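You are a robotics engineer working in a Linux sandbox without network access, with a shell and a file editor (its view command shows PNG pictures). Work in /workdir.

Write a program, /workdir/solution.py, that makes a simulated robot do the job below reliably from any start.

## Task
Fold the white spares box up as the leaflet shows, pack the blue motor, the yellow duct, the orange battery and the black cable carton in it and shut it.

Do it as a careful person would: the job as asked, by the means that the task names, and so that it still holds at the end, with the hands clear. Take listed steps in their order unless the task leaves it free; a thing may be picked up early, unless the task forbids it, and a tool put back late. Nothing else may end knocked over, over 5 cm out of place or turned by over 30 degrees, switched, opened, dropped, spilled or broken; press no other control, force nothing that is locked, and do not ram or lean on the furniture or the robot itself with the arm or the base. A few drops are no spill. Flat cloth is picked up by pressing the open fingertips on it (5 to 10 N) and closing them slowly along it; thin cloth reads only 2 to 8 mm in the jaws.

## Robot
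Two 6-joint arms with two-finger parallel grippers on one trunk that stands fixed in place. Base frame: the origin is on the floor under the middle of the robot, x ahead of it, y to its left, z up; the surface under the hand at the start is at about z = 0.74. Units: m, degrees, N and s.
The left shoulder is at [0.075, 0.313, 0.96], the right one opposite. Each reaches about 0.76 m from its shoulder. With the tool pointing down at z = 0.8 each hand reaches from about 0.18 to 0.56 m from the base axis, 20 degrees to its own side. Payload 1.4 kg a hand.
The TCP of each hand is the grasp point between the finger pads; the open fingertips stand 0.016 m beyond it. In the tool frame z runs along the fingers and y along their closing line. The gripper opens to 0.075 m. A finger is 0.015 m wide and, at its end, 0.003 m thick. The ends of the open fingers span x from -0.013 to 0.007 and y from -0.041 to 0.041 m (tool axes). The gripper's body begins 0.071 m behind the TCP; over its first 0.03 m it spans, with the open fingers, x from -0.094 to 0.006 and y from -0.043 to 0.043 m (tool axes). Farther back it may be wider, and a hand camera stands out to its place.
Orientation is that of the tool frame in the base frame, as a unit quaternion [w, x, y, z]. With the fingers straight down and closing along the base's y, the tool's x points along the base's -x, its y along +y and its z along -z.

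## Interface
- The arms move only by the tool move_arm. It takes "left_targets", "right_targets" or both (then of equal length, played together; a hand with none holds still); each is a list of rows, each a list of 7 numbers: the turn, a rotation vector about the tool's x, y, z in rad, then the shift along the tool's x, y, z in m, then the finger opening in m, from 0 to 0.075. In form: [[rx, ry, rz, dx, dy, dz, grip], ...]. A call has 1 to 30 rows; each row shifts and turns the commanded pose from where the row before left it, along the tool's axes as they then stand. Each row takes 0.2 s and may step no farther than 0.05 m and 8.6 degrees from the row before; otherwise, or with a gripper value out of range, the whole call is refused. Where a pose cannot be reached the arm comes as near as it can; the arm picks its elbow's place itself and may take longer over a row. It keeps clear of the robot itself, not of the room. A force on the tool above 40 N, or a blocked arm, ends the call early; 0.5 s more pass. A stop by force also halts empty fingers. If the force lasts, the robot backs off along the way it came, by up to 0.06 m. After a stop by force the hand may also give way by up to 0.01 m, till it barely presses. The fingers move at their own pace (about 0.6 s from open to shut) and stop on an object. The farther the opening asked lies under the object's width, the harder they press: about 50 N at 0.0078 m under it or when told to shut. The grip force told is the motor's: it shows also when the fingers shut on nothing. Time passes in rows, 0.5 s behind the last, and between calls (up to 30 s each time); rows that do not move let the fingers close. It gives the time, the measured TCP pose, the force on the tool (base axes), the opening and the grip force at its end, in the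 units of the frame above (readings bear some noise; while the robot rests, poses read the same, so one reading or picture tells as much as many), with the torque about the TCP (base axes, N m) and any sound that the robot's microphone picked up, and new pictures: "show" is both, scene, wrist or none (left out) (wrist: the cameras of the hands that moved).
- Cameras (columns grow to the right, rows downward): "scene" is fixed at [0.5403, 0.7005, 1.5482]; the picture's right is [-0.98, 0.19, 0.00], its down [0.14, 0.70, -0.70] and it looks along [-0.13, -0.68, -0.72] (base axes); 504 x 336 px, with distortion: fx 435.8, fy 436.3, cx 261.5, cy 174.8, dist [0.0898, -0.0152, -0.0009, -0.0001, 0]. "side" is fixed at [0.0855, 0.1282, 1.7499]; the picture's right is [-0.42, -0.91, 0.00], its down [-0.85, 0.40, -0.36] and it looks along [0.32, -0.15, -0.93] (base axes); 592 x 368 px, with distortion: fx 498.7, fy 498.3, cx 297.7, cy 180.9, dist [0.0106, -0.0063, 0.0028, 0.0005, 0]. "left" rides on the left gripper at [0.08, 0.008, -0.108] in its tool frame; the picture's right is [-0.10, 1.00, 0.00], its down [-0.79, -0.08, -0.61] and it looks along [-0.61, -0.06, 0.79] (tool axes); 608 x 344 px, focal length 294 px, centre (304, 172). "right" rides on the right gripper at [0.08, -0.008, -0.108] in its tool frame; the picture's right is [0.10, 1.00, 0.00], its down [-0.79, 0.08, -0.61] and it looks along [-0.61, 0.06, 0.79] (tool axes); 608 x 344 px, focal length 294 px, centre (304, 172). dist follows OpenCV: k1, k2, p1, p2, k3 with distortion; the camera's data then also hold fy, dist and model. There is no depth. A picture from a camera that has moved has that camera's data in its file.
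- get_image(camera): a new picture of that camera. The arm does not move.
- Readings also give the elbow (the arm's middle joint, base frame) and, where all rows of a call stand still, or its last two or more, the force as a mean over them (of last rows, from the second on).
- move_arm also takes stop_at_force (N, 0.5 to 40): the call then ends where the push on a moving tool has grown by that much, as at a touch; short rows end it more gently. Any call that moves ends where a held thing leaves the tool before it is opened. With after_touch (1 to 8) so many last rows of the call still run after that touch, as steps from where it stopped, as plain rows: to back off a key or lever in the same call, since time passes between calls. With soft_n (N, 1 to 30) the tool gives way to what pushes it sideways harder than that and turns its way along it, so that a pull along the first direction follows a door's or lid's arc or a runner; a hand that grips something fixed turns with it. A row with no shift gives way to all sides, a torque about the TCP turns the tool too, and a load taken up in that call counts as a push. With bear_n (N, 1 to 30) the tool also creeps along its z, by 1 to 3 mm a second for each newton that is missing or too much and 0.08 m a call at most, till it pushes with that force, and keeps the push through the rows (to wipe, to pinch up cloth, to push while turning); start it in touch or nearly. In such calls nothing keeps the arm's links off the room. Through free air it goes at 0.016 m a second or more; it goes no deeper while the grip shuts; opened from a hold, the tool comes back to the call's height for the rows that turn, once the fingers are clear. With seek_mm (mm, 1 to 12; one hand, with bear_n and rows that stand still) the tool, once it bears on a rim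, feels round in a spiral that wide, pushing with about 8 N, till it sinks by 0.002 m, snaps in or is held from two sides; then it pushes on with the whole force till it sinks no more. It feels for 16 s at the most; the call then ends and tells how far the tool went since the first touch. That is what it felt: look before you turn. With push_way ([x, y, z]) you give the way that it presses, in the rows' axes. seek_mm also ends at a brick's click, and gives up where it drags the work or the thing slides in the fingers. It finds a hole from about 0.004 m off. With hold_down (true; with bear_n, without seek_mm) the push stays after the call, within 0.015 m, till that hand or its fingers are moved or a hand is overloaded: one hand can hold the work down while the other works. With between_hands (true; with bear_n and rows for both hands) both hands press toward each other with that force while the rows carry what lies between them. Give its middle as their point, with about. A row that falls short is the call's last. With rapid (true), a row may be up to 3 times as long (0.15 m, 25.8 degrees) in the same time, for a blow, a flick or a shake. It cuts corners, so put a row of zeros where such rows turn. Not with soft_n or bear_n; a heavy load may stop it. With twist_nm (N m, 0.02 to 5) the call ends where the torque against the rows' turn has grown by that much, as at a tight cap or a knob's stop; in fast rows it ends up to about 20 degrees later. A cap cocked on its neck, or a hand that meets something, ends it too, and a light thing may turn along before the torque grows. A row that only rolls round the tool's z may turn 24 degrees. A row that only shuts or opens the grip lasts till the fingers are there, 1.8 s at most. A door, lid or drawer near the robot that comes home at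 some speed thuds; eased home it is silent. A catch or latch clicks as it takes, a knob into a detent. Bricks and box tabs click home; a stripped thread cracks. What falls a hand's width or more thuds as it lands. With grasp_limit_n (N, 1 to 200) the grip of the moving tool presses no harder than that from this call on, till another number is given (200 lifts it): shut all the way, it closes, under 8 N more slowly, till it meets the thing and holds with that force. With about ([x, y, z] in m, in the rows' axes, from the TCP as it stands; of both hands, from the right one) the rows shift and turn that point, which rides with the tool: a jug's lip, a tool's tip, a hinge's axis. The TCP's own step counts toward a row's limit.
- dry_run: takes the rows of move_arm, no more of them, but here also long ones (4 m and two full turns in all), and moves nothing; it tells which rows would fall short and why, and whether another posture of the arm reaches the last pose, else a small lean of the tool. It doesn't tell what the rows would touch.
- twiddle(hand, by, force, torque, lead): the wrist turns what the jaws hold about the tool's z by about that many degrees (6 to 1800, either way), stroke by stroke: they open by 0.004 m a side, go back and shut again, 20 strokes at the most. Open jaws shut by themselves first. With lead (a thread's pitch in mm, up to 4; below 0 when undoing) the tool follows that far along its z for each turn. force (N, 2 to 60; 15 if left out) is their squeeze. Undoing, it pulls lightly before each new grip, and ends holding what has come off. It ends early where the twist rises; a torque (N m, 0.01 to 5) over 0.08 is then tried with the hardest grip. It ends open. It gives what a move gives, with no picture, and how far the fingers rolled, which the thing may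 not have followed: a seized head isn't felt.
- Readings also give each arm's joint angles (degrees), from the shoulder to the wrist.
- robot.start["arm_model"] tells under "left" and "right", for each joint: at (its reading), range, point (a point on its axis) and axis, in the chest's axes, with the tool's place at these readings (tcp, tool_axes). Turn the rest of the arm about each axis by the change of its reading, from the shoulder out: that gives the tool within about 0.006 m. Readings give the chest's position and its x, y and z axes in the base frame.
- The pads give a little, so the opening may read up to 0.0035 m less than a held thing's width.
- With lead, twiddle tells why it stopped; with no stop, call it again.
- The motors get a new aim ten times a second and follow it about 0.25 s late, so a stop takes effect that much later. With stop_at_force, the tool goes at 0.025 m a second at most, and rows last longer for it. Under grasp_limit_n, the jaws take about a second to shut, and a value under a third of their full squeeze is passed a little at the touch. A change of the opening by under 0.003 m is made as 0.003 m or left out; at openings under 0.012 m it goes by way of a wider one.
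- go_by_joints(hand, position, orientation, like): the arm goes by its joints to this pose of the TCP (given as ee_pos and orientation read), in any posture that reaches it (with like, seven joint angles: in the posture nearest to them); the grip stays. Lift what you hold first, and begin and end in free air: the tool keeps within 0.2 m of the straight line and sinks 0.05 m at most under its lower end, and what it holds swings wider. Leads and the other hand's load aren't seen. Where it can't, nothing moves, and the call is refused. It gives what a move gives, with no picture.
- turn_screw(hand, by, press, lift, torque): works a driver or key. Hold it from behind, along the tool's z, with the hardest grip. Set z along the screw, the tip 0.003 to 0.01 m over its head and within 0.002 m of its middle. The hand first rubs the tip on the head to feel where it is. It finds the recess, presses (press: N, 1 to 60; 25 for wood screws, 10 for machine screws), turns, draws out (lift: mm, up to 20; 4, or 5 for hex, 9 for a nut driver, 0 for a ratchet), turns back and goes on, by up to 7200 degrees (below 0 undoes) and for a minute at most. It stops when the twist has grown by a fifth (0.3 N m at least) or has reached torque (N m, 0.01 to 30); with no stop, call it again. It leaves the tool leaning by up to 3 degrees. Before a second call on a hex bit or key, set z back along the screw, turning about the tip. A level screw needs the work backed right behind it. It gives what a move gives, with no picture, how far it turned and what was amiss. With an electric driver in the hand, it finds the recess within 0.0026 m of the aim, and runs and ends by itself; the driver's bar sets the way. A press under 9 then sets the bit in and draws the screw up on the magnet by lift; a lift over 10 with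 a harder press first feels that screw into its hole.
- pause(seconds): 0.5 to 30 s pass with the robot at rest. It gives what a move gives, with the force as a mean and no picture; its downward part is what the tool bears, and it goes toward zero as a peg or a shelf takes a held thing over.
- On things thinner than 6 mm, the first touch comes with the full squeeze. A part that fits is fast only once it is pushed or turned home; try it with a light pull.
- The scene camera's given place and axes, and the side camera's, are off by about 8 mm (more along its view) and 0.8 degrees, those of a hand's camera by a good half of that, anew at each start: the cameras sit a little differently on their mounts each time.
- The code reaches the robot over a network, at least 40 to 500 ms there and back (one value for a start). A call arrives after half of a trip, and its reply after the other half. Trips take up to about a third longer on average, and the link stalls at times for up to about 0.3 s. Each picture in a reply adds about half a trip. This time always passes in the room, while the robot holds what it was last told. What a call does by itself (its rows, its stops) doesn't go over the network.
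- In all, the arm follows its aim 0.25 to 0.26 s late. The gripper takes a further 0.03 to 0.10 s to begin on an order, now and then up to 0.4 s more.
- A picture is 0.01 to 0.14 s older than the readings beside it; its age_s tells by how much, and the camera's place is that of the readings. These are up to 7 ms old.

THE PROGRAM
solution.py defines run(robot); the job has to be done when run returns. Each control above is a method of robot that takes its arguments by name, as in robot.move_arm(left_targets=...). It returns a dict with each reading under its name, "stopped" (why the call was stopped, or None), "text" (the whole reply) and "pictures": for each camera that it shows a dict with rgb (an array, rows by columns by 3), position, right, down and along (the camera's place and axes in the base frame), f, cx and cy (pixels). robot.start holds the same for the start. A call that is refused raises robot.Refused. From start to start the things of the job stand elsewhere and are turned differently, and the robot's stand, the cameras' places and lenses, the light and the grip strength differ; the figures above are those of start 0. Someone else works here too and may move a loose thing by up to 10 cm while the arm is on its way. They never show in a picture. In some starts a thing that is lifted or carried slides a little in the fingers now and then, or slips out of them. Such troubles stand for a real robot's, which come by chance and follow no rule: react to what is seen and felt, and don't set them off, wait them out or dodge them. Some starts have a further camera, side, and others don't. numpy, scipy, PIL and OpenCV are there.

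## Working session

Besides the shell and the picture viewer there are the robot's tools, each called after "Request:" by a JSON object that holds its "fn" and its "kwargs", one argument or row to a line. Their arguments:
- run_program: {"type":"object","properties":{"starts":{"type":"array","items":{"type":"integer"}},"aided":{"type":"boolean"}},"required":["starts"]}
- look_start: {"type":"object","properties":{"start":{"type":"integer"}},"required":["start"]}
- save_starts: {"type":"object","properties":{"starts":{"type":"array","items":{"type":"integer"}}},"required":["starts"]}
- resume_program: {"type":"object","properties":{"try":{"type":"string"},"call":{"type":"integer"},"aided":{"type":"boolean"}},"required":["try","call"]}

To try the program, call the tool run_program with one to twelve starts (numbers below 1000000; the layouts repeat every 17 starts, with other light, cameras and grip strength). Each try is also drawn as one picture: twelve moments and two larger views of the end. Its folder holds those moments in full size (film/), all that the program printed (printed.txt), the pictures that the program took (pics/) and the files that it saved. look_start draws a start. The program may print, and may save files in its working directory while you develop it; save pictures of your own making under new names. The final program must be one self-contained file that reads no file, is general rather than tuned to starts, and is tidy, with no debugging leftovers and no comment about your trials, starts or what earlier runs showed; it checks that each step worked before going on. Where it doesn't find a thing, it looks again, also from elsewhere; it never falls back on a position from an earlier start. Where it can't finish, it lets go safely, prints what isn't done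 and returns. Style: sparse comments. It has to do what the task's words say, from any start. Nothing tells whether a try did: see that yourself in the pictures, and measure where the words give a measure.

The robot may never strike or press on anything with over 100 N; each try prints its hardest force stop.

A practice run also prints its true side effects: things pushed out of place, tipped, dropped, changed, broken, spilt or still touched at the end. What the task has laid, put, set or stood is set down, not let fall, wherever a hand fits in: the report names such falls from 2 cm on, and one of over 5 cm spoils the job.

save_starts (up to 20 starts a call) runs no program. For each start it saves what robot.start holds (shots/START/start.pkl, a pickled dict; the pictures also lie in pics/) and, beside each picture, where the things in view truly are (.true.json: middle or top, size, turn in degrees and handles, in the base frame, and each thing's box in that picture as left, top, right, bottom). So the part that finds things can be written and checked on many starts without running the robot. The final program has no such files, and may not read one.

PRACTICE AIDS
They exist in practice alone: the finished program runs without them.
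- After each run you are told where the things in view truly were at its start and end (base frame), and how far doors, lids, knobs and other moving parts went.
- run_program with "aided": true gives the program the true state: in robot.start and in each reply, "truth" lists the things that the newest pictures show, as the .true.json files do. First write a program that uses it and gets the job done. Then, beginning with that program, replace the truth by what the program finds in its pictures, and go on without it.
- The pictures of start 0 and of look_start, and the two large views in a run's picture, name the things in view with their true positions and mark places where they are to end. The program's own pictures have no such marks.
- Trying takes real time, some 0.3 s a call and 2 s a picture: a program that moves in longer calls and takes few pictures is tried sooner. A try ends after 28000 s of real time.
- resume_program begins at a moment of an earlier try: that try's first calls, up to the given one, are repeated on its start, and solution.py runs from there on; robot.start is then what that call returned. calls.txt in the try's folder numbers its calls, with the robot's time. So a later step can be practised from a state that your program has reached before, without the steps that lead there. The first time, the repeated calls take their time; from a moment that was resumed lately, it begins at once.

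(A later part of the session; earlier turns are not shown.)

```bash
cd /workdir; cat src/g_skills.py
```

```text
# ---- grips and presses ----

def opposite(name):
    return name.replace('left', 'right') if 'left' in name else name.replace('right', 'left')


def ears(side):
    return side.replace('side', 'front ear'), side.replace('side', 'back ear')


def moment(name, angle):
    """What it takes to bend a crease, in N mm."""
    length = {'side': 112, 'ear': 36, 'wing': 96, 'flap': 183}[name.split()[-1]]
    return length * np.interp(angle, [0, 15, 90], [0, 1.1, 1.4])


def fingers(crease, slant, place, gap=0, force=np.zeros(3), offset=0):
    """Fingers that close across a crease and slant toward it; the point so far outward of their middle lies at place."""
    flip = 1 if crease[0, 0] < 0 else -1
    R = (crease @ turn(X, -slant))[:3, :3] @ np.diag([flip, -flip, -1])
    arm = -flip * offset * R[:, 1]
    return Way(frame(R, place - arm), gap, force, np.cross(arm, force))


def felt(hand, frame_, offset=0):
    """Where that point of the fingers has got to, in a crease's frame."""
    out = np.sign(hand.pose()[:3, 1] @ frame_[:3, 1])
    return at(inv(frame_), hand.touch((0, out * offset, 0)))


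def close_in(rig, hand, way):
    rig.move({hand: [way]}, 180)
    rig.settle(hand)


def lift(rig, *hands, height=70):
    rig.move({h: [Way(h.goal.pose), up(h.goal, height)] for h in hands}, 200)


def press(rig, presses, force):
    rig.move({h: [up(way, 8)] for h, way in presses.items()}, 160)
    rig.move({h: [way, way._replace(force=-5 * Z)] for h, way in presses.items()}, 22)
    rig.move({h: [way._replace(force=-force * Z)] for h, way in presses.items()}, 80)
    PRESSED(rig, presses)


def work(rig, hand, ways, speed):
    """Moves one hand while the other, pressing the box down, leans against its push."""
    held = rig.other(hand).goal
    rig.move({hand: ways, rig.other(hand): [held._replace(force=held.force * Z - 0.7 * way.force * [1, 1, 0]) for way in ways]}, speed)


def wall_grip(box, name, flip, lean=0, along=0):
    crease = box.crease(name) @ shift(0, 0, 3.4 * (name == 'front wall'))
    return crease @ frame(np.array([[flip, 0, 0], [0, 0, -1], [0, flip, 0]]), (along, 19, 0)) @ turn(Y, -lean)


def clear_of(rig, hand, panels, ample):
    """Rehearses whether the fingers keep off these panels."""
    if rig.rehearsing:
        tips = np.vstack(hand.body()[:2])
        rig.need((rig.box.distance(tips[:, :3], set(NAMES) - set(panels)) - tips[:, 3]).min() / ample, 'a panel is in the way')


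def pinch(rig, hand, pose, thickness):
    close_in(rig, hand, up(pose, 28))
    rig.move({hand: [pose]}, 100)
    clear_of(rig, hand, BACK_EARS, 15)
    rig.squeeze(hand, 0)
    rig.expect(-1.2 < hand.gap - thickness < 2.5, 'the fingers missed the wall')


def hold_front(rig, start):
    """The right hand takes the rolled wall, while the left goes to where it starts."""
    grip = wall_grip(rig.box, 'front wall', 1)
    approach(rig, {rig.left: start, rig.right: up(grip, 55, 28)})
    pinch(rig, rig.right, grip, 8.5)
    return grip


def lean_in(rig, hand, side):
    """A side stays as it is left, within some degrees; leaning out, it would lift its ears."""
    crease = rig.box.crease(side)
    rig.move({hand: [crease @ turn(X, 96 - rig.box.angles[side]) @ inv(crease) @ hand.goal.pose]}, 60)
    rig.box = rig.box.bent({side: 91})


def release(rig, hand):
    pose = hand.goal.pose
    rig.move({hand: [Way(pose), Way(pose, 24), up(pose, 55, 24)]}, 160)


# ---- moving the box ----

def stand(rig, pose):
    """Takes the box to stand there, if there is room."""
    rim = np.c_[rig.box.rim()[::2], np.zeros(len(RIM[::2]))]
    before = rig.room_round(rim)
    rig.box = rig.box.moved(pose)
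    rim[:, :3] = rig.box.rim()[::2]
    rig.need(rig.room_round(rim) / np.clip(before, 1, 15) + 0.2 * (before < 3), 'the box would touch something')
    rig.need(rig.room.bears(pose[:3, 3], 55), 'the box would hang off the table')


def trail(start, end, share, bow):
    return [shift(bow * sin(180 * t), 0, 0) @ blend(start, end, t) for t in np.linspace(0, share, 9)[1:]]


def shove(rig, poses, spread, lean):
    """Slides the flat blank under a fingertip of each hand; they creep on the card, so they go farther than it is to go."""
    start, half = rig.box.pose, poses[3]
    points = np.array([(x, y, CARD) for x in range(-110, 111, 10) for y in range(-120, 201, 10)])
    points = points[(panel_at(points[:, None] + 28 * AROUND) >= 0).all(1)]
    points = at(half, points[np.all([rig.room.bears(at(pose, points), 15) for pose in (start, *poses)], 0)])
    rig.need(len(points) > 1, 'the box hangs off the table')
    places = {h: min(points, key=lambda p: np.linalg.norm(p[:2] - (370, half[1, 3] / 2 + spread * h.side))) for h in rig.hands}
    middle = at(inv(half), sum(places.values()) / 2)
    leads = [shift(1.2 * at(pose - start, middle)) @ start @ turn(Z, 1.4 * spin(inv(start) @ pose)[2], middle) for pose in (start, *poses)]
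    grips = {h: inv(leads[4]) @ tool(place + 0.08 * lean * Z, -45 * h.side, lean) for h, place in places.items()}

    def drag(before, after):
        ahead = unit((after - before)[:3, 3])
        return Way(shift(8 * ahead) @ after, 0, 2.2 * ahead - 5 * Z)

    approach(rig, {h: up(start @ grip, 70, 0) for h, grip in grips.items()})
    press(rig, {h: Way(start @ grip) for h, grip in grips.items()}, 5)
    for pose in poses:
        stand(rig, pose)
    rig.move({h: [drag(a @ grip, b @ grip) for a, b in zip(leads, leads[1:])] for h, grip in grips.items()}, 100)
    rig.move({h: [Way(h.pose(), 0, -3 * Z), up(h.pose(), 70)] for h in rig.hands}, 160)


def swing(rig, poses, hand, name, flip, lean):
    """Draws the box along by a wall that stands."""
    grip = wall_grip(rig.box, name, flip, lean)
    approach(rig, {hand: up(grip, 55, 28), rig.other(hand): wide(rig.other(hand))})
    pinch(rig, hand, grip, 2 if name in SIDES else 8.5)
    haul(rig, hand, poses)
    rig.settle(hand)
    if name in SIDES:
        lean_in(rig, hand, name)
    release(rig, hand)


def haul(rig, hand, poses, torque=np.zeros(3)):
    grip = inv(rig.box.pose) @ hand.goal.pose
    for some in [[pose] for pose in poses] if rig.rehearsing else [poses]:
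        stand(rig, some[-1])
        rig.move({hand: [Way(pose @ grip, 0, 0 * Z, torque) for pose in some]}, 110)


def swings(rig, poses, walls):
    return [(poses, hand, name, flip, lean) for lean in (15, 30, 0, 40) for hand in rig.hands for name in walls for flip in (1, -1)]


def mover(rig, station):
    """A skill and a way to bring the box to a station, or a part of the way there."""
    start, angles = rig.box.pose, rig.box.angles
    walls = ['front wall'] if angles['front wall'] > 80 else [name for name in SIDES if angles[name] > 70]
    most = 1 if walls else min(1, 34 / (abs(spin(inv(start) @ station)[2]) + 1), 90 / np.linalg.norm((station - start)[:3, 3] + 1))
    for share in (most, 0.6 * most, 0.35 * most):
        for bow in (0, -40, 40):
            poses = trail(start, station, share, bow)
            if rig.rehearse(lambda rig: [stand(rig, pose) for pose in poses])[0]:
                ways = swings(rig, poses, walls) or [(poses, spread, lean) for lean in (0, 10, 20) for spread in (150, 120, 90)]
                how = rig.choose(swing if walls else shove, ways)
                if how:
                    return swing if walls else shove, how
                break
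    return None


# ---- folding ----

def tipped(box, name, angle):
    """The box's pose when it is tipped about a panel's crease."""
    crease = box.hinge(name)
    return crease @ turn(X, -angle) @ inv(crease) @ box.pose


def prise_side(rig, name):
    """Holds a side flap down and tips the rest of the blank up by the far edge, which leaves the flap a little raised."""
    crease, far = rig.box.hinge(name), rig.box.hinge(opposite(name))
    hand, holder, hold = rig.facing(far), rig.facing(crease), fingers(crease, 15, at(crease, (0, 21, 1.5)))

    hooked = rig.box.angles[opposite(name)] >= 5
    out, firm = (34, 1.5) if hooked else (41.5, 5)

    def way(angle, out, height, inward=0, across=0, down=0):
        edge = far @ turn(X, angle, (0, -203, 0))
        for slant in np.arange(12, 60, 2) + hooked * (16 + angle / 2):
            way = fingers(edge, slant, at(edge, (0, out, height)), 30, edge[:3, :3] @ (0, -inward, across) - down * Z, 15)
            if hand.joints(way.pose)[3] < LIMITS[3, 1] - 6:
                return way
        return way

    rims = np.vstack([rig.box.moved(tipped(rig.box, name, angle)).rim() for angle in (12, 22, 35)])
    rig.need(from_trunk(rims).min() / 12, 'the blank would meet the trunk')
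    approach(rig, {hand: up(way(0, 50, 0), 65), holder: up(hold, 65)})
    rig.doubt = SIDES
    press(rig, {holder: hold}, 20)
    close_in(rig, hand, way(0, 50, 6))
    rig.move({hand: [way(0, 50, -1.5), way(0, 49, -1.5, down=5)]}, 25)
    height = felt(hand, far, 15)[2]
    work(rig, hand, [way(0, out, height, firm + 1, 0, 2)], 20)
    NOTE(rig, 'edge', felt(hand, far, 15), height)
    for angles in ((2,), (5,), (9, 13), (20, 27, 35)):
        work(rig, hand, [way(angle, out, height, firm * (1 - angle / 120), 0.5) for angle in angles], 60)
    NOTE(rig, 'top', felt(hand, far @ turn(X, 35, (0, -203, 0)), 15))
    work(rig, hand, [way(angle, out, height, firm / 2) for angle in (25, 15, 5)] + [way(3, 54, height)], 100)
    lift(rig, hand, holder)
    rig.box = rig.box.bent({name: 9})


def tip_box(rig, name, wall, flip, lean, back):
    """Does the same for a panel by a wall that stands."""
    crease = rig.box.hinge(name)
    holder, hold = rig.facing(crease), fingers(crease, 35, at(crease, (20 * (name in FRONT), 25, 3)))
    hand = rig.other(holder)
    grip = shift(-back * crease[:3, 1]) @ wall_grip(rig.box, wall, flip, lean)
    poses = [tipped(rig.box, name, angle) for angle in range(0, 46, 9)]
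    approach(rig, {hand: up(grip, 55, 28), holder: up(hold, 65)})
    rig.doubt = FRONT + BACK_EARS if name in FRONT else SIDES
    pinch(rig, hand, grip, 2)
    press(rig, {holder: hold}, 20)
    haul(rig, hand, poses[1:], -250 * crease[:3, 0])
    haul(rig, hand, poses[4:2:-1])
    rig.move({holder: [hold, up(hold.pose @ shift(0, 0, -40), 50)]}, 200)
    haul(rig, hand, poses[2::-1])
    lean_in(rig, hand, wall)
    release(rig, hand)
    rig.box = rig.box.bent({name: 12})


def tips(name):
    return [(name, wall, flip, lean, back) for lean in (40, 30, 15, 0) for back in ((15, 3) if name in FRONT else (0,))
            for wall in SIDES if wall != name for flip in (1, -1)]


def raise_side(rig, name):
    """Card springs back, so the side is pushed far over and held there."""
    crease, far, start = rig.box.hinge(name), rig.box.hinge(opposite(name)), rig.box.angles[name]
    hand, holder, hold = rig.facing(crease), rig.facing(far), fingers(far, 25, at(far, (0, -52, 1.5)))

    def flat(out, height, inward=0, down=0):
        return fingers(crease, 32, at(crease, (0, out, height)), 30, -inward * crease[:3, 1] - down * Z, 15)

    def arc(angle, load=1, back=0):
        flap, out = crease @ turn(X, angle), np.interp(angle, [15, 45], [32, 27])
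        force = 0.9 * moment(name, angle) / np.interp(angle, [50, 70], [41, out]) + np.interp(angle, [130, 143, 156], [0, 7, 10])
        place = at(flap, (0, out + back, np.interp(angle, [90, 150], [-1.5, -3])))
        return fingers(crease, np.interp(angle, [45, 90], [32, 6]), place, 30, load * force * flap[:3, 2], 15)

    entry = flat(52, 7) if start < 25 else arc(start - 12, 0, 28)
    approach(rig, {hand: up(entry, 55), holder: up(hold, 65)})
    rig.doubt = [name, *ears(name)]
    press(rig, {holder: hold}, 24)
    close_in(rig, hand, entry)
    if start < 25:
        rig.move({hand: [flat(51, 0), flat(50, -1, 0, 4), flat(33, -1, 2, 2)]}, 25)
        NOTE(rig, 'scoop', felt(hand, crease, 15))
    else:
        rig.move({hand: [arc(start - 12, 0)]}, 60)
    work(rig, hand, [arc(angle) for angle in (15, 30, 45, 60, 75, 90, 105, 120, 132, 143, 150, 156) if angle > start - 10], 60)
    NOTE(rig, 'over', felt(hand, crease, 15))
    rig.pause(3)
    work(rig, hand, [arc(angle, (angle - 82) / 80) for angle in (130, 110, 92, 82)] + [up(arc(74, 0), 50)], 100)
    lift(rig, holder)
    rig.box = rig.box.bent({name: 91} | dict.fromkeys(ears(name), -38))


def fold_sides(rig):
    for name in SIDES:
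        if rig.box.angles[name] < 5:
            rig.do(tip_box, tips(name)) if rig.box.angles[opposite(name)] > 70 else rig.do(prise_side, [(name,)])
            look(rig)
            rig.expect(rig.box.angles[name] >= 5, f'the {name} still lies flat')
    for name in SIDES:
        if rig.box.angles[name] < 88:
            rig.do(raise_side, [(name,)])
            look(rig)


def turn_ear(rig, hand, name, also, lean):
    """Pinches the near ear and turns it with the wrist."""
    box, now = rig.box, rig.box.angles[name]

    def way(angle, gap=0, height=0, torque=0):
        ear = box.bent({name: angle}).crease(name)
        sense = np.sign(ear[2, 0])
        grip = ear @ frame(np.array([[0, 0, -sense], [-1, 0, 0], [0, sense, 0]]), (sense * (2 + height), 34 + 0.35 * lean, 0))
        return Way(grip @ turn(Y, -lean), gap, 0 * Z, torque * ear[:3, 0])

    def astride(angle, height):
        gap, out, behind = min(28 + 0.7 * (angle - now), 75), np.interp(angle - now, [0, 50], [50, 36]), angle - now + 25 - 0.4 * lean
        aside = box.bent({name: angle}).crease(name)[:3, :3] @ (0, out * cos(behind) - 52, gap / 2 - out * sin(behind))
        return Way(shift(aside) @ way(angle, 0, height).pose, gap)

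    start = next((a for a in np.arange(now, now + 76, 2) if hand.slack(astride(a, 55)) > 5), now + 76)
    also(astride(start, 55))
    close_in(rig, hand, astride(start, 25))
    rig.move({hand: [astride(start, 0)]}, 80)
    clear_of(rig, hand, [name, PANELS[name].parent], 6)
    rig.move({hand: [way(start, 22)]}, 80)
    rig.squeeze(hand, 0)
    NOTE(rig, 'ear', now, start, lean, hand.gap, felt(hand, box.bent({name: start}).crease(name)))
    rig.expect(0.8 < hand.gap < 5, f'the fingers missed the {name}')
    rig.move({hand: [way(a, 0, 0, moment(name, a)) for a in np.linspace(start, 158, 8)[1:]]}, 100)
    rig.pause(3)
    rig.move({hand: [way(a, 0, 0, 0.8 * (a - 88)) for a in (135, 112, 90)] + [way(90, 25), way(90, 25, 55)]}, 100)
    rig.box = box.bent({name: 88, PANELS[name].parent: 88})


def crimp_ear(rig, hand, name, also):
    """Sweeps the far ear round with one finger and squeezes it against its side."""
    side, now = PANELS[name].parent, rig.box.angles[name]
    hinge = rig.box.bent({side: 90}).hinge(name)

    def way(inward, out, gap=46, height=0):
        return Way(tool(at(hinge, (0, out, inward - gap / 2)) + height * Z, heading(hinge[:3, 1])), gap)

    first = min(47 * sin(now), 16 * sin(now) / max(cos(now), 0.1), 42) - 18
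    also(way(first, 24, 30, 55))
    close_in(rig, hand, way(first, 24, 30, 25))
    rig.move({hand: [way(first, 24, 30), way(25, 24), way(25, -6), way(24, -12, 26.5), way(24, -20, 26.5)]}, 70)
    NOTE(rig, 'round', felt(hand, hinge))
    rig.move({hand: [way(8, -20, 9)]}, 30)
    rig.pause(2)
    NOTE(rig, 'crimp', hand.gap)
    rig.move({hand: [way(24, -20, 26), way(30, -8, 26), way(27, -2, 34), way(25, 8, 36), way(25, 8, 36, 55)]}, 50)
    rig.box = rig.box.bent({name: 93, side: 91})


def fold_ears(rig, side, lean):
    far = rig.box.hinge(opposite(side))
    holder, hold = rig.facing(far), fingers(far, 20, at(far, (0, -42, 1.5)))
    hand = rig.other(holder)

    def go(way):
        if holder.goal.force.any():
            return rig.travel({hand: way})
        approach(rig, {hand: way, holder: up(hold, 65)})
        press(rig, {holder: hold}, 22)

    rig.doubt = [side, *ears(side)]
    for name, skill in zip(sorted(ears(side), key=lambda name: rig.box.hinge(name)[0, 3]), (partial(turn_ear, lean=lean), crimp_ear)):
        if rig.box.angles[name] < 85:
            skill(rig, hand, name, go)
    lift(rig, holder)
    look(rig)
    straighten(rig, [side])


def straighten(rig, sides):
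    for side in sides:
        how = rig.box.angles[side] < 87 and rig.choose(swing, swings(rig, [rig.box.pose], [side]))
        if how:
            NOTE(rig, 'straighten', side)
            rig.attempt(swing, how)
            look(rig)


# wall's angle, curl of its top, place on the inner wall, slant, gap, push across, push inward, finger's thickness
ROLL = [(20, 5, 27, 35, 0, 1.5, 1.5, 3), (40, 15, 27, 35, 0, 2.5, 1, 3), (65, 15, 28, 32, 10, 2.8, 0.5, 3), (85, 15, 30, 30, 30, 3, 0, 3),
        (92, 30, 30, 28, 44, 5, 0, 3), (90, 55, 30, 28, 44, 7, 0, 3), (90, 80, 30, 25, 42, 7.5, 1, 1.5), (90, 105, 30, 12, 38, 7, 5, 0),
        (90, 125, 30, 0, 34, 6, 9, 0)]
ROLLED = dict(zip(FRONT, (89.4, 89, 90))) | dict.fromkeys(SIDES + FRONT_EARS, 90)


def rolled(box):
    return box.angles['front wall'] > 80 and box.angles['wall top'] + box.angles['inner wall'] > 125


def roll_front(rig):
    """One finger raises the front wall and curls its end over, the other ends outside it; then both squeeze it home."""
    box, hand, holder = rig.box, rig.right, rig.left
    crease, back = box.hinge('front wall'), box.hinge('back wall')
    hold = fingers(back, 35, at(back, (-25, -44, 3)))

    def way(wall, curl, out, slant, gap, across=0, inward=0, thickness=3, height=-1.5):
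        top = np.interp(curl, [0, 26, 103], [0, 13, 90])
        inner = box.bent(dict(zip(FRONT, (wall, top, curl - top)))).crease('inner wall')
        return fingers(crease, slant, at(inner, (0, out, height)), gap, across * inner[:3, 2] - inward * crease[:3, 1], -gap / 2 - thickness)

    def astride(gap, height, down, out=1.5):
        return fingers(crease, 0, at(crease, (0, out, height - 1.5)), gap, -down * Z, gap / 2)._replace(torque=0 * Z)

    raised, curled = box.angles['front wall'], box.angles['wall top'] + box.angles['inner wall']
    entry = astride(44, 56, 0, 8) if rolled(box) else way(0, 0, 54, 35, 0, height=12) if raised < 35 else way(raised, curled, 27, 35, 0, height=-18)
    approach(rig, {hand: up(entry, 20 if rolled(box) else 53), holder: up(hold, 65)})
    rig.doubt = FRONT + BACK_EARS
    press(rig, {holder: hold}, 24)
    close_in(rig, hand, entry)
    if raised < 35:
        rig.move({hand: [way(0, 0, 50, 35, 0, height=6), way(0, 0, 30, 35, 0, 0, 1, height=6)]}, 50)
    NOTE(rig, 'scoop', felt(hand, crease))
    rig.box, rig.heard = box.bent(dict(zip(FRONT, (52, 48, 12)))), 'click' * rig.rehearsing
    if not rolled(box):
        work(rig, hand, [way(max(wall, raised - 8), max(curl, curled - 8), *rest) for wall, curl, *rest in ROLL], 60)
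    NOTE(rig, 'curl', felt(hand, crease), hand.gap)
    if felt(hand, crease)[2] > 38:
        rig.move({hand: [astride(44, 48, 2, 8), astride(40, 30, 8, 6)]}, 40)
        NOTE(rig, 'wide', felt(hand, crease))
    rig.move({hand: [astride(29, 14, 10)]}, 40)
    for down in (10, 14, 18):
        rig.move({hand: [astride(29, 4, down)]}, 40)
        NOTE(rig, 'down', felt(hand, crease))
        rig.expect(felt(hand, crease)[2] < 28, 'the inner wall will not go down')
        if felt(hand, crease)[2] < 6.5:
            break
    rig.move({hand: [astride(29, 4, 3)]}, 100)
    rig.move({hand: [astride(9, 4, 3)._replace(grip=0)]}, 30)
    rig.squeeze(hand, 0)
    NOTE(rig, 'squeezed', felt(hand, crease), hand.gap)
    if 6 < hand.gap < 14 or rig.rehearsing:
        latch(rig, hand)
    if not rig.fixed:
        rig.squeeze(hand, 60)
    lift(rig, hand, height=35 if rig.fixed else 75)
    lift(rig, holder)


def latch(rig, hand):
    """A light grip drags the inner wall down till its tabs click into their slots; a press on its top seats them."""
    seat = rig.box.pose @ tool((0, -55.5, 6))
    for grip in (15, 19, 12):
        rig.squeeze(hand, 20)
        rig.move({hand: [up(seat, 13, 20)]}, 60)
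        rig.squeeze(hand, 0, grip)
        NOTE(rig, 'light', felt(hand, rig.box.pose), hand.gap)
        for down in (14, 21, 28):
            rig.move({hand: [Way(seat, 0, -down * Z)]}, 40)
            NOTE(rig, 'latch', felt(hand, rig.box.pose), hand.gap)
            if 'click' in rig.heard or felt(hand, seat)[2] > -1:
                break
        rig.move({hand: [Way(seat, 0, -3 * Z)]}, 100)
        if 'click' in rig.heard:
            rig.box, rig.doubt, rig.fixed = rig.box.bent(ROLLED), BACK_EARS, ROLLED
            rig.squeeze(hand, 20)
            rig.move({hand: [Way(seat), up(seat, 52), up(seat, 52, 0)]}, 120)
            return press(rig, {hand: Way(rig.box.pose @ tool((0, -53, 45)))}, 22)


def fold_front(rig):
    if rig.box.angles['front wall'] < 7:
        rig.do(tip_box, tips('front wall'))
        look(rig)
        rig.expect(rig.box.angles['front wall'] >= 7, 'the front wall still lies flat')
    straighten(rig, SIDES)
    again = rolled(rig.box)
    rig.do(roll_front)
    look(rig)
    if again and rolled(rig.box):  # a wall that has clicked in does not click again
        rig.box, rig.fixed = rig.box.bent(ROLLED), ROLLED


def tuck_ears(rig):
    """Pushes back ears in that have crept out over the back wall's crease, where they would jam it."""
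    hand, crease = rig.left, rig.box.hinge('back wall')
    for name in BACK_EARS:
        if rig.box.angles[name] < 87:
            x = -70 if 'left' in name else 60
            outside, inside = (fingers(crease, 25, at(crease, (x, y, 18)), 0, force * crease[:3, 1]) for y, force in ((26, 0), (-24, -2)))
            rig.travel({hand: up(outside, 55)}) if rig.right.goal.grip == 0 and rig.right.goal.pose[2, 3] < TABLE + 30 else hold_front(rig, up(outside, 55))
            rig.doubt = BACK_EARS
            close_in(rig, hand, up(outside, 25))
            rig.move({hand: [outside, inside, outside, up(outside, 55)]}, 70)
            rig.box = rig.box.bent({name: 92})
    release(rig, rig.right)
    look(rig)


def raise_lid(rig):
    """One hand lifts the box so that the other gets under the flap and swings the lid up."""
    if not bent(87, *BACK_EARS)(rig):
        return tuck_ears(rig)
    hand, holder, crease = rig.left, rig.right, rig.box.hinge('back wall')

    def way(angle, out, slant=40, across=0, inward=0, height=-1.5):
        lid = crease @ turn(X, angle)
        return fingers(crease, slant, at(lid, (0, out, height)), 0, lid[:3, :3] @ (0, -inward, across), -3)._replace(torque=0 * Z)

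    grip = hold_front(rig, up(way(0, 200), 65))
    rig.doubt = TOP + BACK_EARS
    rig.move({holder: [up(grip, 28)]}, 100)
    close_in(rig, hand, way(0, 200, height=8))
    rig.move({hand: [way(0, 172, height=8), way(8, 172, 40, 0, 1)]}, 60)
    rig.move({holder: [up(grip, 5)]}, 100)
    rig.move({holder: [Way(grip, 0, -10 * Z)]}, 30)
    rig.move({hand: [way(a, 170 - 0.15 * max(a - 60, 0), 40 - 0.3 * max(a - 80, 0), 1.5, np.interp(a, [20, 60], [1, 0]))
                     for a in np.linspace(10, 106, 11)]}, 120)
    rig.pause(2)
    rig.move({hand: [way(a, 170) for a in (100, 80, 60, 50)] + [way(48, 215)]}, 160)
    rig.box = rig.box.bent({'back wall': 45, 'lid': 11})
    release(rig, holder)
    look(rig)


def fold_wing(rig, name, slant):
    box, hand = rig.box, rig.left
    sense = 1 if 'left' in name else -1

    def way(angle, gap=0, torque=0, back=0):
        wing = box.bent({name: angle}).crease(name)
        grip = wing @ frame(np.array([[0, 0, -sense], [-1, 0, 0], [0, sense, 0]]), (25 * sense, 27, 0)) @ turn(Y, slant)
        return Way(grip @ shift(0, 0, -back), gap, 0 * Z, torque * wing[:3, 0])

    now = box.angles[name]
    start = next((a for a in np.arange(now, now + 28, 2) if min(hand.slack(way(a, 0, 0, back)) for back in (0, 50)) > 5), now + 28)
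    rig.need(hand.slack(way(158)) / 5, 'the left hand cannot turn so far')
    grip = hold_front(rig, way(start, 50, 0, 50))
    rig.doubt = [*TOP, name]
    rig.move({rig.right: [Way(grip, 0, -10 * Z)]}, 60)
    close_in(rig, hand, way(start, 50, 0, 25))
    rig.move({hand: [way(start, 50), way(start, 8)]}, 80)
    rig.squeeze(hand, 0)
    rig.expect(0.8 < hand.gap < 5, f'the fingers missed the {name}')
    rig.move({hand: [way(a, 0, moment(name, a) * (1 + 0.05 * max(a - 140, 0)))
                     for a in (30, 45, 60, 80, 100, 120, 140, 150, 158) if a > start]}, 100)
    NOTE(rig, 'wing', hand.gap)
    rig.pause(3)
    rig.move({hand: [way(a, 0, 1.8 * (a - 86)) for a in (135, 112, 90)] + [way(90, 16), way(90, 16, 0, 50)]}, 100)
    rig.box = box.bent({name: 90})
    release(rig, rig.right)
    look(rig)


def fold_flap(rig, lean):
    box, hand = rig.box, rig.left

    def way(angle, gap=0, torque=0, back=0):
        wall, lid = (np.interp(angle, [start, 70], [box.angles[name], end]) for name, end in zip(TOP, (33, -2)))
        flap = box.bent(dict(zip(TOP, (wall, lid, angle)))).crease('flap')
        grip = flap @ frame(np.array([[-1, 0, 0], [0, 0, -1], [0, -1, 0]]), (0, 14, 0)) @ turn(Y, -lean)
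        return Way(grip @ shift(0, 0, -back), gap, 0 * Z, torque * flap[:3, 0])

    start = box.angles['flap']
    grip = hold_front(rig, way(start, 50, 0, 50))
    rig.doubt = TOP + WINGS
    rig.move({rig.right: [Way(grip, 0, -10 * Z)]}, 60)
    close_in(rig, hand, way(start, 50, 0, 30))
    rig.move({hand: [way(start, 50), way(start, 8)]}, 80)
    rig.squeeze(hand, 0)
    rig.expect(0.8 < hand.gap < 5, 'the fingers missed the flap')
    rig.move({hand: [way(a, 0, moment('flap', a)) for a in (0, 20, 40, 60, 80, 100, 112) if a > start + 5]}, 100)
    rig.move({hand: [way(a, 0, 4 * (a - 56)) for a in (94, 76, 58)] + [way(58, 40), way(58, 40, 0, 50)]}, 100)
    rig.box = box.bent({'back wall': box.angles['back wall'] - 9, 'lid': box.angles['lid'] / 2 + 3, 'flap': 53})
    release(rig, rig.right)
    look(rig)


def tucked(box, ajar):
    """Whether the lid is no farther ajar than that; it springs open unless its flap is in."""
    wall, lid = box.angles['back wall'], box.angles['lid']
    return wall > 86 - ajar and wall + lid > 180 - ajar


# how far out from the front wall the guiding fingers go, and how hard they push
TUCKS = [(21, 0), (17, 0), (13, 0), (9, 1), (4, 2), (-10, 5), (-12, 7), (-14, 9), (-15, 11), (-16, 13), (-17, 15)]


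def shut_lid(rig):
    """The left hand brings the lid over and presses it down; the flat of the right fingers guides the flap in behind the front wall."""
    box, hand, guide = rig.box, rig.left, rig.right
    back, front = box.hinge('back wall'), box.hinge('front wall')

    def on_lid(wall, angle, out, gap, slant, push=0, inward=0, off=0):
        lid = box.bent({'back wall': wall, 'lid': angle}).crease('lid')
        top = fingers(back, slant, at(lid, (0, out, -1.5 - off)), gap, push * lid[:3, 2], -gap / 2)
        rear = fingers(back, slant, 0 * Z, gap, -inward * back[:3, 1], gap / 2)
        return top._replace(force=top.force + rear.force, torque=top.torque + rear.torque)

    def astride(ajar, push, inward=0, loose=0):
        slant = np.interp(ajar, [0, 10], [22, 34]) - loose
        return on_lid(90, 90 - ajar, 58, min((58 * cos(ajar) + 1.5 + loose) / cos(slant), 75), slant, push, inward)

    def fence(out, height, slant=10, inward=0):
        pose = front @ shift(0, out, height - 1.5) @ turn(X, -slant) @ frame(-np.array([Y, X, Z])) @ shift(-9.5, 0, 0)
        return Way(pose, 20, -inward * front[:3, 1])

    def ajar():
        _, y, z = felt(hand, back, -hand.gap / 2)
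        return heading([-y, z - 42.6])

    def press_home():
        rig.move({hand: [astride(-2, 14, 0, 6)]}, 60)
        NOTE(rig, 'home', ajar())
        rig.move({hand: [astride(-2, 0, 0, 8), up(astride(-2, 0, 0, 10), 70)]}, 80)
        look(rig)

    wall, angle = box.angles['back wall'], box.angles['lid']
    if tucked(box, 16):
        approach(rig, {hand: up(astride(16, 0, 0, 10), 50), guide: wide(guide)})
        rig.doubt, rig.box = TOP, box.bent(dict.fromkeys(TOP, 90))
        rig.move({hand: [astride(16, 0, 0, 10), astride(8, 10, 0, 4)]}, 60)
        return press_home()
    out, over = np.interp(wall + angle, [60, 85], [92, 40]), max(26, angle + 4)
    entry = on_lid(wall, angle, out + 38, 0, 40, off=25)
    approach(rig, {hand: up(entry, 30), guide: fence(16, 70, 25)})
    rig.doubt = TOP
    rig.move({hand: [entry, on_lid(wall, angle, out, 0, 40, off=15)], guide: [fence(16, 28, 25), fence(3, 28, 25)]}, 120)
    rig.box = box.bent({'back wall': 90, 'lid': 90, 'flap': 90})
    rig.move({hand: [on_lid(wall + (90 - wall) * t, angle + (over - angle) * t, out + (min(out, 72) - out) * t, 60 * t * t, 40, 1.5 * t)
                     for t in (0.35, 0.7, 1)] + [on_lid(90, max(over + 4, 48), 58, 75, min(30, 74 - over), 3.5), astride(28, 3, 0, 15)]}, 90)
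    NOTE(rig, 'over', ajar())
    rig.expect(ajar() < 40, 'the lid will not come over')
    rig.move({guide: [fence(28, 28, 25), fence(28, 55, 25), fence(28, 55)], hand: [on_lid(90, 62, 58, 75, slant, 3) for slant in (22, 29, 35)]}, 120)
    rig.settle(guide)
    NOTE(rig, 'behind', ajar(), felt(hand, back, hand.gap / 2))
    rig.expect(felt(hand, back, hand.gap / 2)[2] < 39, 'a finger is caught on the hinge')
    height, angle = 55, 27
    for out, force in TUCKS:
        rig.move({guide: [fence(out, height, 8, force)], hand: [astride(angle - min(force / 2, 5), 3, 0.4 * force)]}, 40)
        _, y, z = at(inv(front), guide.touch((9.5, 0, 0)))
        NOTE(rig, 'tuck', force, 'ajar', ajar(), angle, felt(hand, back, hand.gap / 2), 'fence', y, z, height)
        if y < -14:
            break
        height += np.clip(0.7 * (52.5 - z), -6, 6) * (abs(52.5 - z) > 3.5)
        angle = max(angle + np.clip(0.7 * (25.5 - ajar()), -5, 6) * (abs(25.5 - ajar()) > 3.5), 17)
    rig.expect(y < -11, 'the flap will not go in')
    rig.move({guide: [fence(-14, height - 1, 10, 0.7 * force)], hand: [astride(12, 15)]}, 60)
    rig.move({guide: [fence(-12, height + 7, 14, 3), fence(-6, 76, 14)], hand: [astride(10, 15), astride(8, 13)]}, 25)
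    NOTE(rig, 'in', ajar())
    rig.move({guide: [fence(50, 85, 14)], hand: [astride(2, 14, 0, 4)]}, 60)
    press_home()
```

```bash
cd /workdir; cat src/f_survey.py src/e_room.py
```

```text
# ---- finding the blank, and learning from it where the cameras and the fingertips truly lie ----

HAND_ERROR = np.array([1, 1, 1, 3.5, 1.2, 2, 12, 10, 6, 0.3, 0.4, 0.1, 4, 4, 5, 0.5, 0.5, 0.5])
EYE_ERROR = np.array([8, 8, 12, 0.8, 0.8, 0.8])
PEEPS = [(-40, 90, 190, -30, 20, 0), (0, 150, 120, 0, 10, -30), (20, 70, 130, -80, 10, 0), (-30, 10, 150, -60, 30, 15),
         (-10, 80, 120, 50, 0, -10), (30, 130, 110, -100, 30, 0), (-20, -20, 130, -15, 5, -10), (50, 60, 170, -20, 30, 0)]


def slid(box, x):
    return box.moved(box.pose @ shift(x[0], x[1], 0) @ turn(Z, x[2]))


def find_blank(views):
    """The flat blank as each fixed camera has it, if any shows it."""
    found = []
    for view in views:
        for box in search([view], Box(spot(400, 0)), range(0, 360, 5))[:3]:
            x, _ = refine([view], lambda x: (slid(box, x), [view.eye]), np.zeros(3), np.array([10., 10, 5]), (6, 4, 2))
            found.append((support(view, slid(box, x))[1].sum(), slid(box, x)))
    score, box = max(found, key=lambda pair: pair[0])
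    return box if score > 110 else None


def fingertips(views):
    """The pixels of the two open fingertips, which stand still in the hand's pictures."""
    bright = cv2.GaussianBlur(np.max([view.rgb.max(2) for view in views], axis=0), (0, 0), 0.6)
    tips = []
    for u, v in views[0].pixels(at(views[0].hand.pose(views[0].q), OPEN_TIPS)).astype(int):
        window = cv2.resize(bright[v - 30:v + 40, u - 35:u + 35], None, fx=8, fy=8)
        dark = window < (np.percentile(window[-150:], 10) + np.median(window[:100])) / 2
        labels = cv2.connectedComponents(np.uint8(dark))[1]
        rows, columns = np.nonzero(labels == np.bincount(labels[-1][dark[-1]], minlength=2).argmax())
        end = (rows > rows.min() + 8) & (rows < rows.min() + 32)
        tips.append(((columns[end].mean() + 0.5) / 8 + u - 35.5, rows.min() / 8 + v - 30.5))
    return np.array(tips)


OPEN_TIPS = np.array([(9.5, -39, 0), (9.5, 39, 0)])


def lined_up(view, box):
    """The camera's pose, tilted and panned so that the blank lies near its edges in the picture."""
    found = edges(view, box)
    shifts = np.array(list(np.ndindex(21, 21))) * 5. - 50
    uv = found.uv + shifts[:, None]
    inside, outside = (view.sample(view.white, uv + s * found.normals) for s in (-5, 5))
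    u, v = shifts[np.nan_to_num((inside - outside) / (inside + 20)).clip(-0.2, 0.3).sum(1).argmax()]
    return view.eye @ turn(np.array([v, -u, 0]) / view.focal[0], np.degrees(1))


def calibrate(rig, views, blank):
    told, shares = dict(rig.eyes), {rig.left: slice(3, 21), rig.right: slice(21, 39)}
    own = {hand: [view for view in views if view.hand is hand] for hand in rig.hands}
    tips = {hand: fingertips(own[hand]) for hand in rig.hands}

    def model(x):
        for hand, share in shares.items():
            hand.correct(x[share])
        rig.eyes = {name: eye @ nudge(error) for (name, eye), error in zip(told.items(), x[39:].reshape(-1, 6))}
        return slid(blank, x), [view.hand.eye(view.q) if view.hand else rig.eyes[view.name] for view in used]

    def tip_misses():
        return np.ravel([2 * (own[hand][0].pixels(OPEN_TIPS, hand.camera) - tips[hand]) for hand in rig.hands])

    sigma = np.r_[20, 20, 3, HAND_ERROR, HAND_ERROR, np.tile(EYE_ERROR, len(told))]
    used = [view for view in views if not view.hand]
    x, _ = refine(used, model, np.zeros(len(sigma)), sigma, (14, 10, 6, 3, 2), tip_misses)
    box = slid(blank, x)
    for hand, share in shares.items():
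        for view in own[hand]:
            start = lined_up(view, box)
            refine([view], lambda e: (box, [start @ nudge(e)]), np.zeros(6), np.array([15., 15, 15, 3, 3, 3]), (16, 10, 6, 3))
        weights = [max(support(view, box)[1].sum(), 0) / 100 for view in own[hand]]

        def off(errors):
            hand.correct(errors)
            gone = [inv(view.eye) @ hand.eye(view.q) for view in own[hand]]
            return np.r_[np.ravel([w * np.r_[T[:3, 3] / 4, spin(T)] for T, w in zip(gone, weights)]), errors / HAND_ERROR / 2]

        x[share] = least_squares(off, np.zeros(18), loss='cauchy').x
    used = views
    x, _ = refine(used, model, x, sigma, (8, 5, 3, 2, 2), tip_misses)
    rig.box = slid(blank, x)
    for hand in rig.hands:
        hand.goal = Way(hand.pose(), hand.grip)
    for view in views:
        view.hide()
    return x


def wide(hand):
    return Way(tool((240, 480 * hand.side, 950), 0, 10), 75)


def survey(rig):
    views = [rig.view(name, rig.robot.start['pictures'][name]) for name in rig.eyes]
    for out in (0, 110):
        rig.travel({h: shift(0, out * h.side, 0) @ wide(h).pose for h in rig.hands})
        views += [rig.view(name) for name in rig.eyes]
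        blank = find_blank(views)
        if blank:
            break
    rig.expect(blank, 'the flat box is not to be seen')
    middle = np.clip(at(blank.pose, (0, 45, 0)), (330, -60, TABLE), (410, 60, TABLE))
    for hand in rig.hands:
        for x, y, z, yaw, lean, roll in PEEPS:
            pose = tool(middle + (x, y * hand.side, z), yaw * hand.side, lean, roll * hand.side)
            rig.travel({hand: Way(hand.pose(hand.nearest(pose)), 75), rig.other(hand): wide(rig.other(hand))})
            rig.pause(0.5)
            views.append(rig.view(hand.name))
        views += [rig.view(name) for name in rig.eyes]
    SURVEY(rig, views)
    calibrate(rig, views, blank)
    rig.room = Room(views, rig.box)
    for name in reversed(KINDS):
        rig.parts[name] = find_part(rig, views, name) or seek(rig, name)
    rig.room = Room(views, rig.box, rig.parts.values())


def seek(rig, name):
    """Looks for a part from more places."""
    for x, y in ((330, 300), (330, -300), (460, 250), (460, -250), (300, 120), (300, -120), (280, 420), (280, -420)):
        hand = rig.left if y > 0 else rig.right
        rig.travel({hand: hand.pose(hand.nearest(tool((x, y, TABLE + 210), 0, 10))), rig.other(hand): wide(rig.other(hand))})
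        rig.pause(0.5)
        part = find_part(rig, [rig.view(camera) for camera in (*rig.eyes, hand.name)], name)
        if part:
            return part
    raise Trouble(f'the {name} is not to be seen')


# ---- seeing how the box stands ----

SPANS = {'side': (0, 110), 'ear': (-60, 120), 'wall': (0, 100), 'top': (0, 90), 'lid': (-5, 100), 'wing': (0, 110), 'flap': (-40, 110)}
SPRUNG = [dict(zip(names, angles)) for names, states in ((TOP, [(52, 52, 65), (52, 52, 30), (53, 55, -15), (51, 36, 55), (38, 12, 55)]),
                                                         (FRONT, [(20, 2, 0), (50, 20, 3), (50, 50, 55), (89, 86, 93)])) for angles in states]
LOOKOUTS = [(-60, 230, 165, -25, 15, -12), (-90, 280, 200, -30, 15, -12), (-90, 340, 240, -35, 20, -15), (-90, 420, 240, -45, 25, -15)]


def lookout(rig, hand, first):
    for x, y, z, yaw, lean, roll in LOOKOUTS[first:]:
        place = (np.clip(rig.box.pose[0, 3] + x, 285, 380), y * hand.side + rig.box.pose[1, 3].clip(-40, 40), TABLE + z)
        q = hand.nearest(tool(place, yaw * hand.side, lean, roll * hand.side))
        if rig.clearance({hand: (q, 0), rig.other(hand): (rig.other(hand).joints(wide(rig.other(hand)).pose), 0)}) > 40:
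            break
    return Way(hand.pose(q), 0)


def credit(views, box):
    """For each panel, how many of its edges the pictures bear out, less those that they gainsay, and how many they show."""
    panels, marks = map(np.concatenate, zip(*(support(view, box, 2) for view in views)))
    return np.bincount(panels, marks, len(NAMES)), np.bincount(panels, minlength=len(NAMES))


def borne_out(views, box):
    marks, counts = credit(views, box)
    return marks.sum() / (counts.sum() + 20)


def fitted_box(rig, views, box, radii):
    """The box, moved and bent to fit the pictures."""
    eyes = [view.hand.eye(view.q) if view.hand else rig.eyes[view.name] for view in views]
    loose = [8 if name in rig.doubt else 0.1 if name in rig.fixed else 1.5 for name in box.angles]
    sigma = np.r_[12, 12, 4, loose, np.tile([0.5, 0.5, 0.5, 0.1, 0.1, 0.1], len(views))]

    def model(x):
        bent = box.bent({name: angle + more for (name, angle), more in zip(box.angles.items(), x[3:])})
        return slid(bent, x), [eye @ nudge(error) for eye, error in zip(eyes, x[17:].reshape(-1, 6))]

    return model(refine(views, model, np.zeros(len(sigma)), sigma, radii)[0])[0]


def sighted(rig, views, guess):
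    """The box that fits the pictures best, beginning from a guess, and the share of its edges that they bear out."""
    box = fitted_box(rig, views, guess, (9, 5, 3))
    for name in rig.doubt:
        marks, counts = credit(views, box)
        if marks[NAMES.index(name)] < 0.75 * counts[NAMES.index(name)] + 2:
            bent = [box.bent({name: angle}) for angle in range(*SPANS[name.split()[-1]], 5)]
            best = max(bent, key=lambda box: credit(views, box)[0].sum())
            box = max(box, fitted_box(rig, views, best, (5, 3)), key=lambda box: credit(views, box)[0].sum())
    box = fitted_box(rig, views, box, (2,))
    return box, borne_out(views, box)


def seen_box(rig, views, guess):
    """The same from more guesses: folds may have sprung back, and the box may have been moved."""
    curled = {name for name in ('lid', 'wall top') if name in rig.doubt and guess.angles[name] > 40}
    guesses = [guess] + [guess.bent(angles) for angles in SPRUNG if curled & set(angles)]
    found = [sighted(rig, views, guess) for guess in guesses]
    for guess in guesses:
        if max(share for _, share in found) < 0.6:
            found += [sighted(rig, views, rough) for rough in search(views, guess, where(guess.pose)[2] + np.arange(-60, 61, 5))[:2]]
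    return max(found, key=lambda pair: np.sum(credit(views, pair[0]), 1) @ (1, -0.3))


def approach(rig, ends):
    """Takes hands to where their work begins, and sees that nobody has moved the box meanwhile."""
    rig.travel(ends)
    if not rig.rehearsing and 'moved' not in rig.failed:
        views = [rig.view(name) for name in (*rig.eyes, *(hand.name for hand in ends))]
        PEEKED(rig, views)
        box = fitted_box(rig, views, rig.box, (7, 4, 2))
        x, y, yaw = where(inv(rig.box.pose) @ box.pose)
        if np.hypot(x, y) > 6.5 or abs(yaw) > 2.5 or borne_out(views, box) < 0.1:
            rig.failed = rig.failed + ['moved']
            raise Trouble('the box is not where it was')


def look(rig):
    if rig.rehearsing:
        rig.doubt = ()
        return
    found = []
    for first in (0, 2):
        rig.travel({hand: lookout(rig, hand, first) for hand in rig.hands})
        rig.pause(0.5)
        views = [rig.view(name) for name in (*rig.eyes, 'left', 'right')]
        found.append(seen_box(rig, views, rig.box))
        found[-1] = LOOKED(rig, views, rig.box, *found[-1]), found[-1][1]
        if found[-1][1] > 0.45:
            break
        rig.doubt = [name for name in NAMES[1:] if name not in rig.fixed]
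    box, share = max(found, key=lambda pair: pair[1])
    rig.expect(share > 0.25, 'the box cannot be made out')
    rig.box, rig.doubt = box, ()
    for name in rig.parts:
        rig.parts[name] = find_part(rig, views, name) or rig.parts[name]


# ---- the table and what stands on it ----

FLOOR = np.dstack([GRID, np.full(GRID.shape[:2], TABLE)])


def middle_of(values, axis):
    return np.ma.median(np.ma.masked_invalid(values), axis).filled(np.nan)


def apart_from(thing):
    return thing.distance(FLOOR.reshape(-1, 3)).reshape(GRID.shape[:2])


def table_edge(lines, places):
    """The innermost place at which the pictures change colour along a whole line."""
    steps = np.log(lines[:, 2:] / lines[:, :-2])
    step = np.where(np.isfinite(steps[..., 0]).sum(2) > 30, np.abs(middle_of(steps, 2)).sum(2), np.nan)
    step = np.nan_to_num(middle_of(step, 0))
    return places[max(find_peaks(step, prominence=0.15)[0], default=-1) + 1]


class Room:
    def __init__(self, views, box, parts=()):
        for view in views:
            view.hide([part.balls() for part in parts])
        blank = apart_from(box)
        maps = np.array([view.from_above() + 8 for view in views])
        names = np.array([view.name for view in views])
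        self.greys = {name: middle_of(maps[names == name][:, np.abs(blank - 35) < 25].reshape(-1, 3), 0) for name in set(names)}
        maps /= np.array([self.greys[name] for name in names])[:, None, None]
        maps[:, blank < 8] = np.nan
        self.near = table_edge(maps[:, 10:80, 85:255], GRID[10:80, 0, 0])
        self.right = table_edge(maps[:, 45:130, 10:105].swapaxes(1, 2), GRID[0, 10:105, 1])
        plain = (np.abs(np.log(maps.mean(3)) + 0.1) < 0.4) & (maps.max(3) < 1.13 * maps.min(3))
        seen = np.isfinite(maps[..., 0])
        self.bare = np.any([cv2.erode(np.uint8(p | ~s), np.ones((3, 3))) & s for p, s in zip(plain, seen)], 0) | (blank < 14)
        for part in parts:
            self.bare |= apart_from(part) < 16
        filled = ~self.bare & (seen.any(0) | (GRID[..., 0] > 560)) & self.bears(FLOOR)
        filled = cv2.morphologyEx(np.uint8(filled), cv2.MORPH_OPEN, np.ones((3, 3)))
        filled |= np.maximum.accumulate(cv2.morphologyEx(filled, cv2.MORPH_OPEN, np.ones((1, 55))) & (GRID[..., 0] > 480), 0)
        self.apart = CELL * (1 + cv2.distanceTransform(1 - filled, cv2.DIST_L2, 5) - cv2.distanceTransform(filled, cv2.DIST_L2, 5))

    def bears(self, points, spare=8):
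        return (points[..., 0] > self.near + spare) & (points[..., 1] > self.right + spare)

    def distance(self, points):
        """Things are taken to be steep hills on their footprints."""
        beside, height = self.apart[cell(points)], points[:, 2] - TABLE
        return np.max([beside, (1.8 * beside + height - 20) / 2.06, height - 280], 0)


Kind = namedtuple('Kind', 'size layers tint berth')  # layers: height and inset; tint: log of red and blue over green
KINDS = {'black cable carton': Kind((68, 28, 18), [(0, 0), (18, 0)], None, (17, 6, 90)),
         'orange battery': Kind((68, 20, 20), [(0, 4), (4, 0.5), (16, 0.5), (20, 4)], (0.8, -0.8), (-20, 6, 90)),
         'yellow duct': Kind((48, 48, 26), [(0, -2), (2, -2), (26, 2)], (0.2, -1.3), (66, 2, 0)),
         'blue motor': Kind((50, 50, 28), [(0, 0), (28, 0)], (-0.55, 0.45), (-65, 2, 0))}


class Part:
    """A thing to pack; its frame lies under its middle, x along its length."""

    def __init__(self, name, pose):
        self.name, self.pose = name, pose
        self.size = np.array(KINDS[name].size, float)
        self.round = self.size[0] == self.size[1]

    def points(self):
        angles = np.arange(0, 360, 15)
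        ring = np.c_[cos(angles), sin(angles)] if self.round else np.array([(-1, -1), (-1, 1), (1, -1), (1, 1)])
        return at(self.pose, np.vstack([np.c_[ring * (self.size[:2] / 2 - inset), np.full(len(ring), z)]
                                        for z, inset in KINDS[self.name].layers]))

    def balls(self):
        length, width, height = self.size
        points = [(x * (length - width) / 2, 0, height / 2) for x in (-1, 0, 1)]
        return np.c_[at(self.pose, points), np.full(3, width / 2 + 2)]

    def distance(self, points):
        local = np.abs(at(inv(self.pose), points) - Z * self.size / 2)
        if self.round:
            local[:, 0], local[:, 1] = np.hypot(local[:, 0], local[:, 1]), 0
        return np.linalg.norm((local - self.size / 2).clip(0), axis=1)


def tinted(view, grey, name):
    """How much each pixel has the part's colour, from 0 to 1, or NaN where the robot is."""
    rgb = (view.rgb + 8) / grey
    hue, tint = np.log(rgb[..., ::2] / rgb[..., 1:2]), KINDS[name].tint
    if tint is None:
        share = ((0.78 - rgb.max(2)) / 0.28).clip(0, 1) * (2 - 7 * np.linalg.norm(hue, axis=2)).clip(0, 1)
    else:
        along, across = np.moveaxis(hue @ np.array([tint, (-tint[1], tint[0])]).T / np.dot(tint, tint), 2, 0)
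        share = (2 * along - 0.3).clip(0, 1) * (2 - 4.5 * np.abs(across) / (np.abs(along) + 0.05)).clip(0, 1)
    size = int(np.clip(5 * view.focal[0] / (view.eye[2, 3] - TABLE), 2, 8)) * 2 + 1
    share = cv2.morphologyEx(cv2.medianBlur(np.float32(share), 3), cv2.MORPH_CLOSE, np.ones((size, size)))
    return np.where(view.hidden > 0, np.nan, share)


def likeness(views, images, part, reach):
    """How sharply the part's colour ends at its outline, from 0 to 1."""
    points, total, weight = part.points(), 0, 1e-3
    for view, image in zip(views, images):
        uv = view.pixels(points)
        scale = view.focal[0] / np.linalg.norm(points.mean(0) - view.eye[:3, 3])
        ring = cv2.convexHull(np.float32(uv))[:, 0]
        if len(ring) > 2 and uv.min() > -500:
            ring = np.r_[ring, ring[:1]]
            length = np.r_[0, np.cumsum(np.linalg.norm(np.diff(ring, axis=0), axis=1))]
            ring = np.array([np.interp(np.linspace(0, length[-1], 49), length, column) for column in ring.T]).T
            normals = np.diff(ring, axis=0)[:, ::-1] * [1, -1] * 48 / length[-1]
            offsets = max(reach * scale, 1.5) * np.array([-1, -0.4, 0.4, 1])
            fall = view.sample(image, (ring[1:] + ring[:-1])[:, None] / 2 + offsets[:, None] * normals[:, None]) @ [1, 1, -1, -1]
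            total += scale * np.nansum(fall) / 96
            weight += scale * (0.9 * np.isfinite(fall).mean() + 0.1 * np.isfinite(fall).any())
    return total / weight


def find_part(rig, views, name):
    """The part as the pictures show it, or None; it is sought where it was, then all over the table, where the match must be better."""
    images, was = [tinted(view, rig.room.greys[view.name], name) for view in views], rig.parts.get(name)

    def fitted(x, y, yaw, floor):
        part = lambda v: Part(name, shift(0, 0, floor) @ spot(*v))
        v = np.array([x, y, yaw], float)
        for reach in (7, 2.5):
            v = minimize(lambda v: -likeness(views, images, part(v), reach), v, method='Nelder-Mead',
                         options=dict(initial_simplex=v + reach * np.r_[np.eye(3), [np.zeros(3)]], xatol=0.3, fatol=0.01)).x
        far = bool(was) and np.hypot(*(v[:2] - was.pose[:2, 3])) > 170
        return likeness(views, images, part(v), 4) - 0.15 * far, part(v)

    found = [fitted(*where(was.pose), was.pose[2, 3] - TABLE)] if was else []
    if not found or found[0][0] < 0.5:
        shares = np.array([view.sample(image, view.pixels(FLOOR + 12 * Z)) for view, image in zip(views, images)])
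        votes = np.float32(np.nansum(shares, 0) / (np.isfinite(shares).sum(0) + 0.5))
        round_it = FLOOR[:25, :25].reshape(-1, 3)
        stencils = [Part(name, spot(*GRID[12, 12], yaw)).distance(round_it).reshape(25, 25) for yaw in range(0, 180, 15)]
        fits = np.array([cv2.filter2D(votes, -1, (d < 1) / (d < 1).sum() - (np.abs(d - 10) < 5) / (np.abs(d - 10) < 5).sum()) for d in stencils])
        fits *= rig.room.bears(FLOOR, 0) & (GRID[..., 0] < 760) & (np.abs(GRID[..., 1]) < 520)
        for other in rig.parts.values():
            fits *= (other.name == name) | (apart_from(other) > 3)
        for _ in range(3):
            k, *index = np.unravel_index(fits.argmax(), fits.shape)
            found.append(fitted(*GRID[tuple(index)], 15 * k, 0))
            fits *= np.linalg.norm(GRID - GRID[tuple(index)], axis=2) > 50
            if found[-1][0] > 0.48:
                break
    score, part = max(found, key=lambda pair: pair[0])
    SCORES[name] = [round(s, 2) for s, _ in found]
    return part if score > 0.35 else None
```

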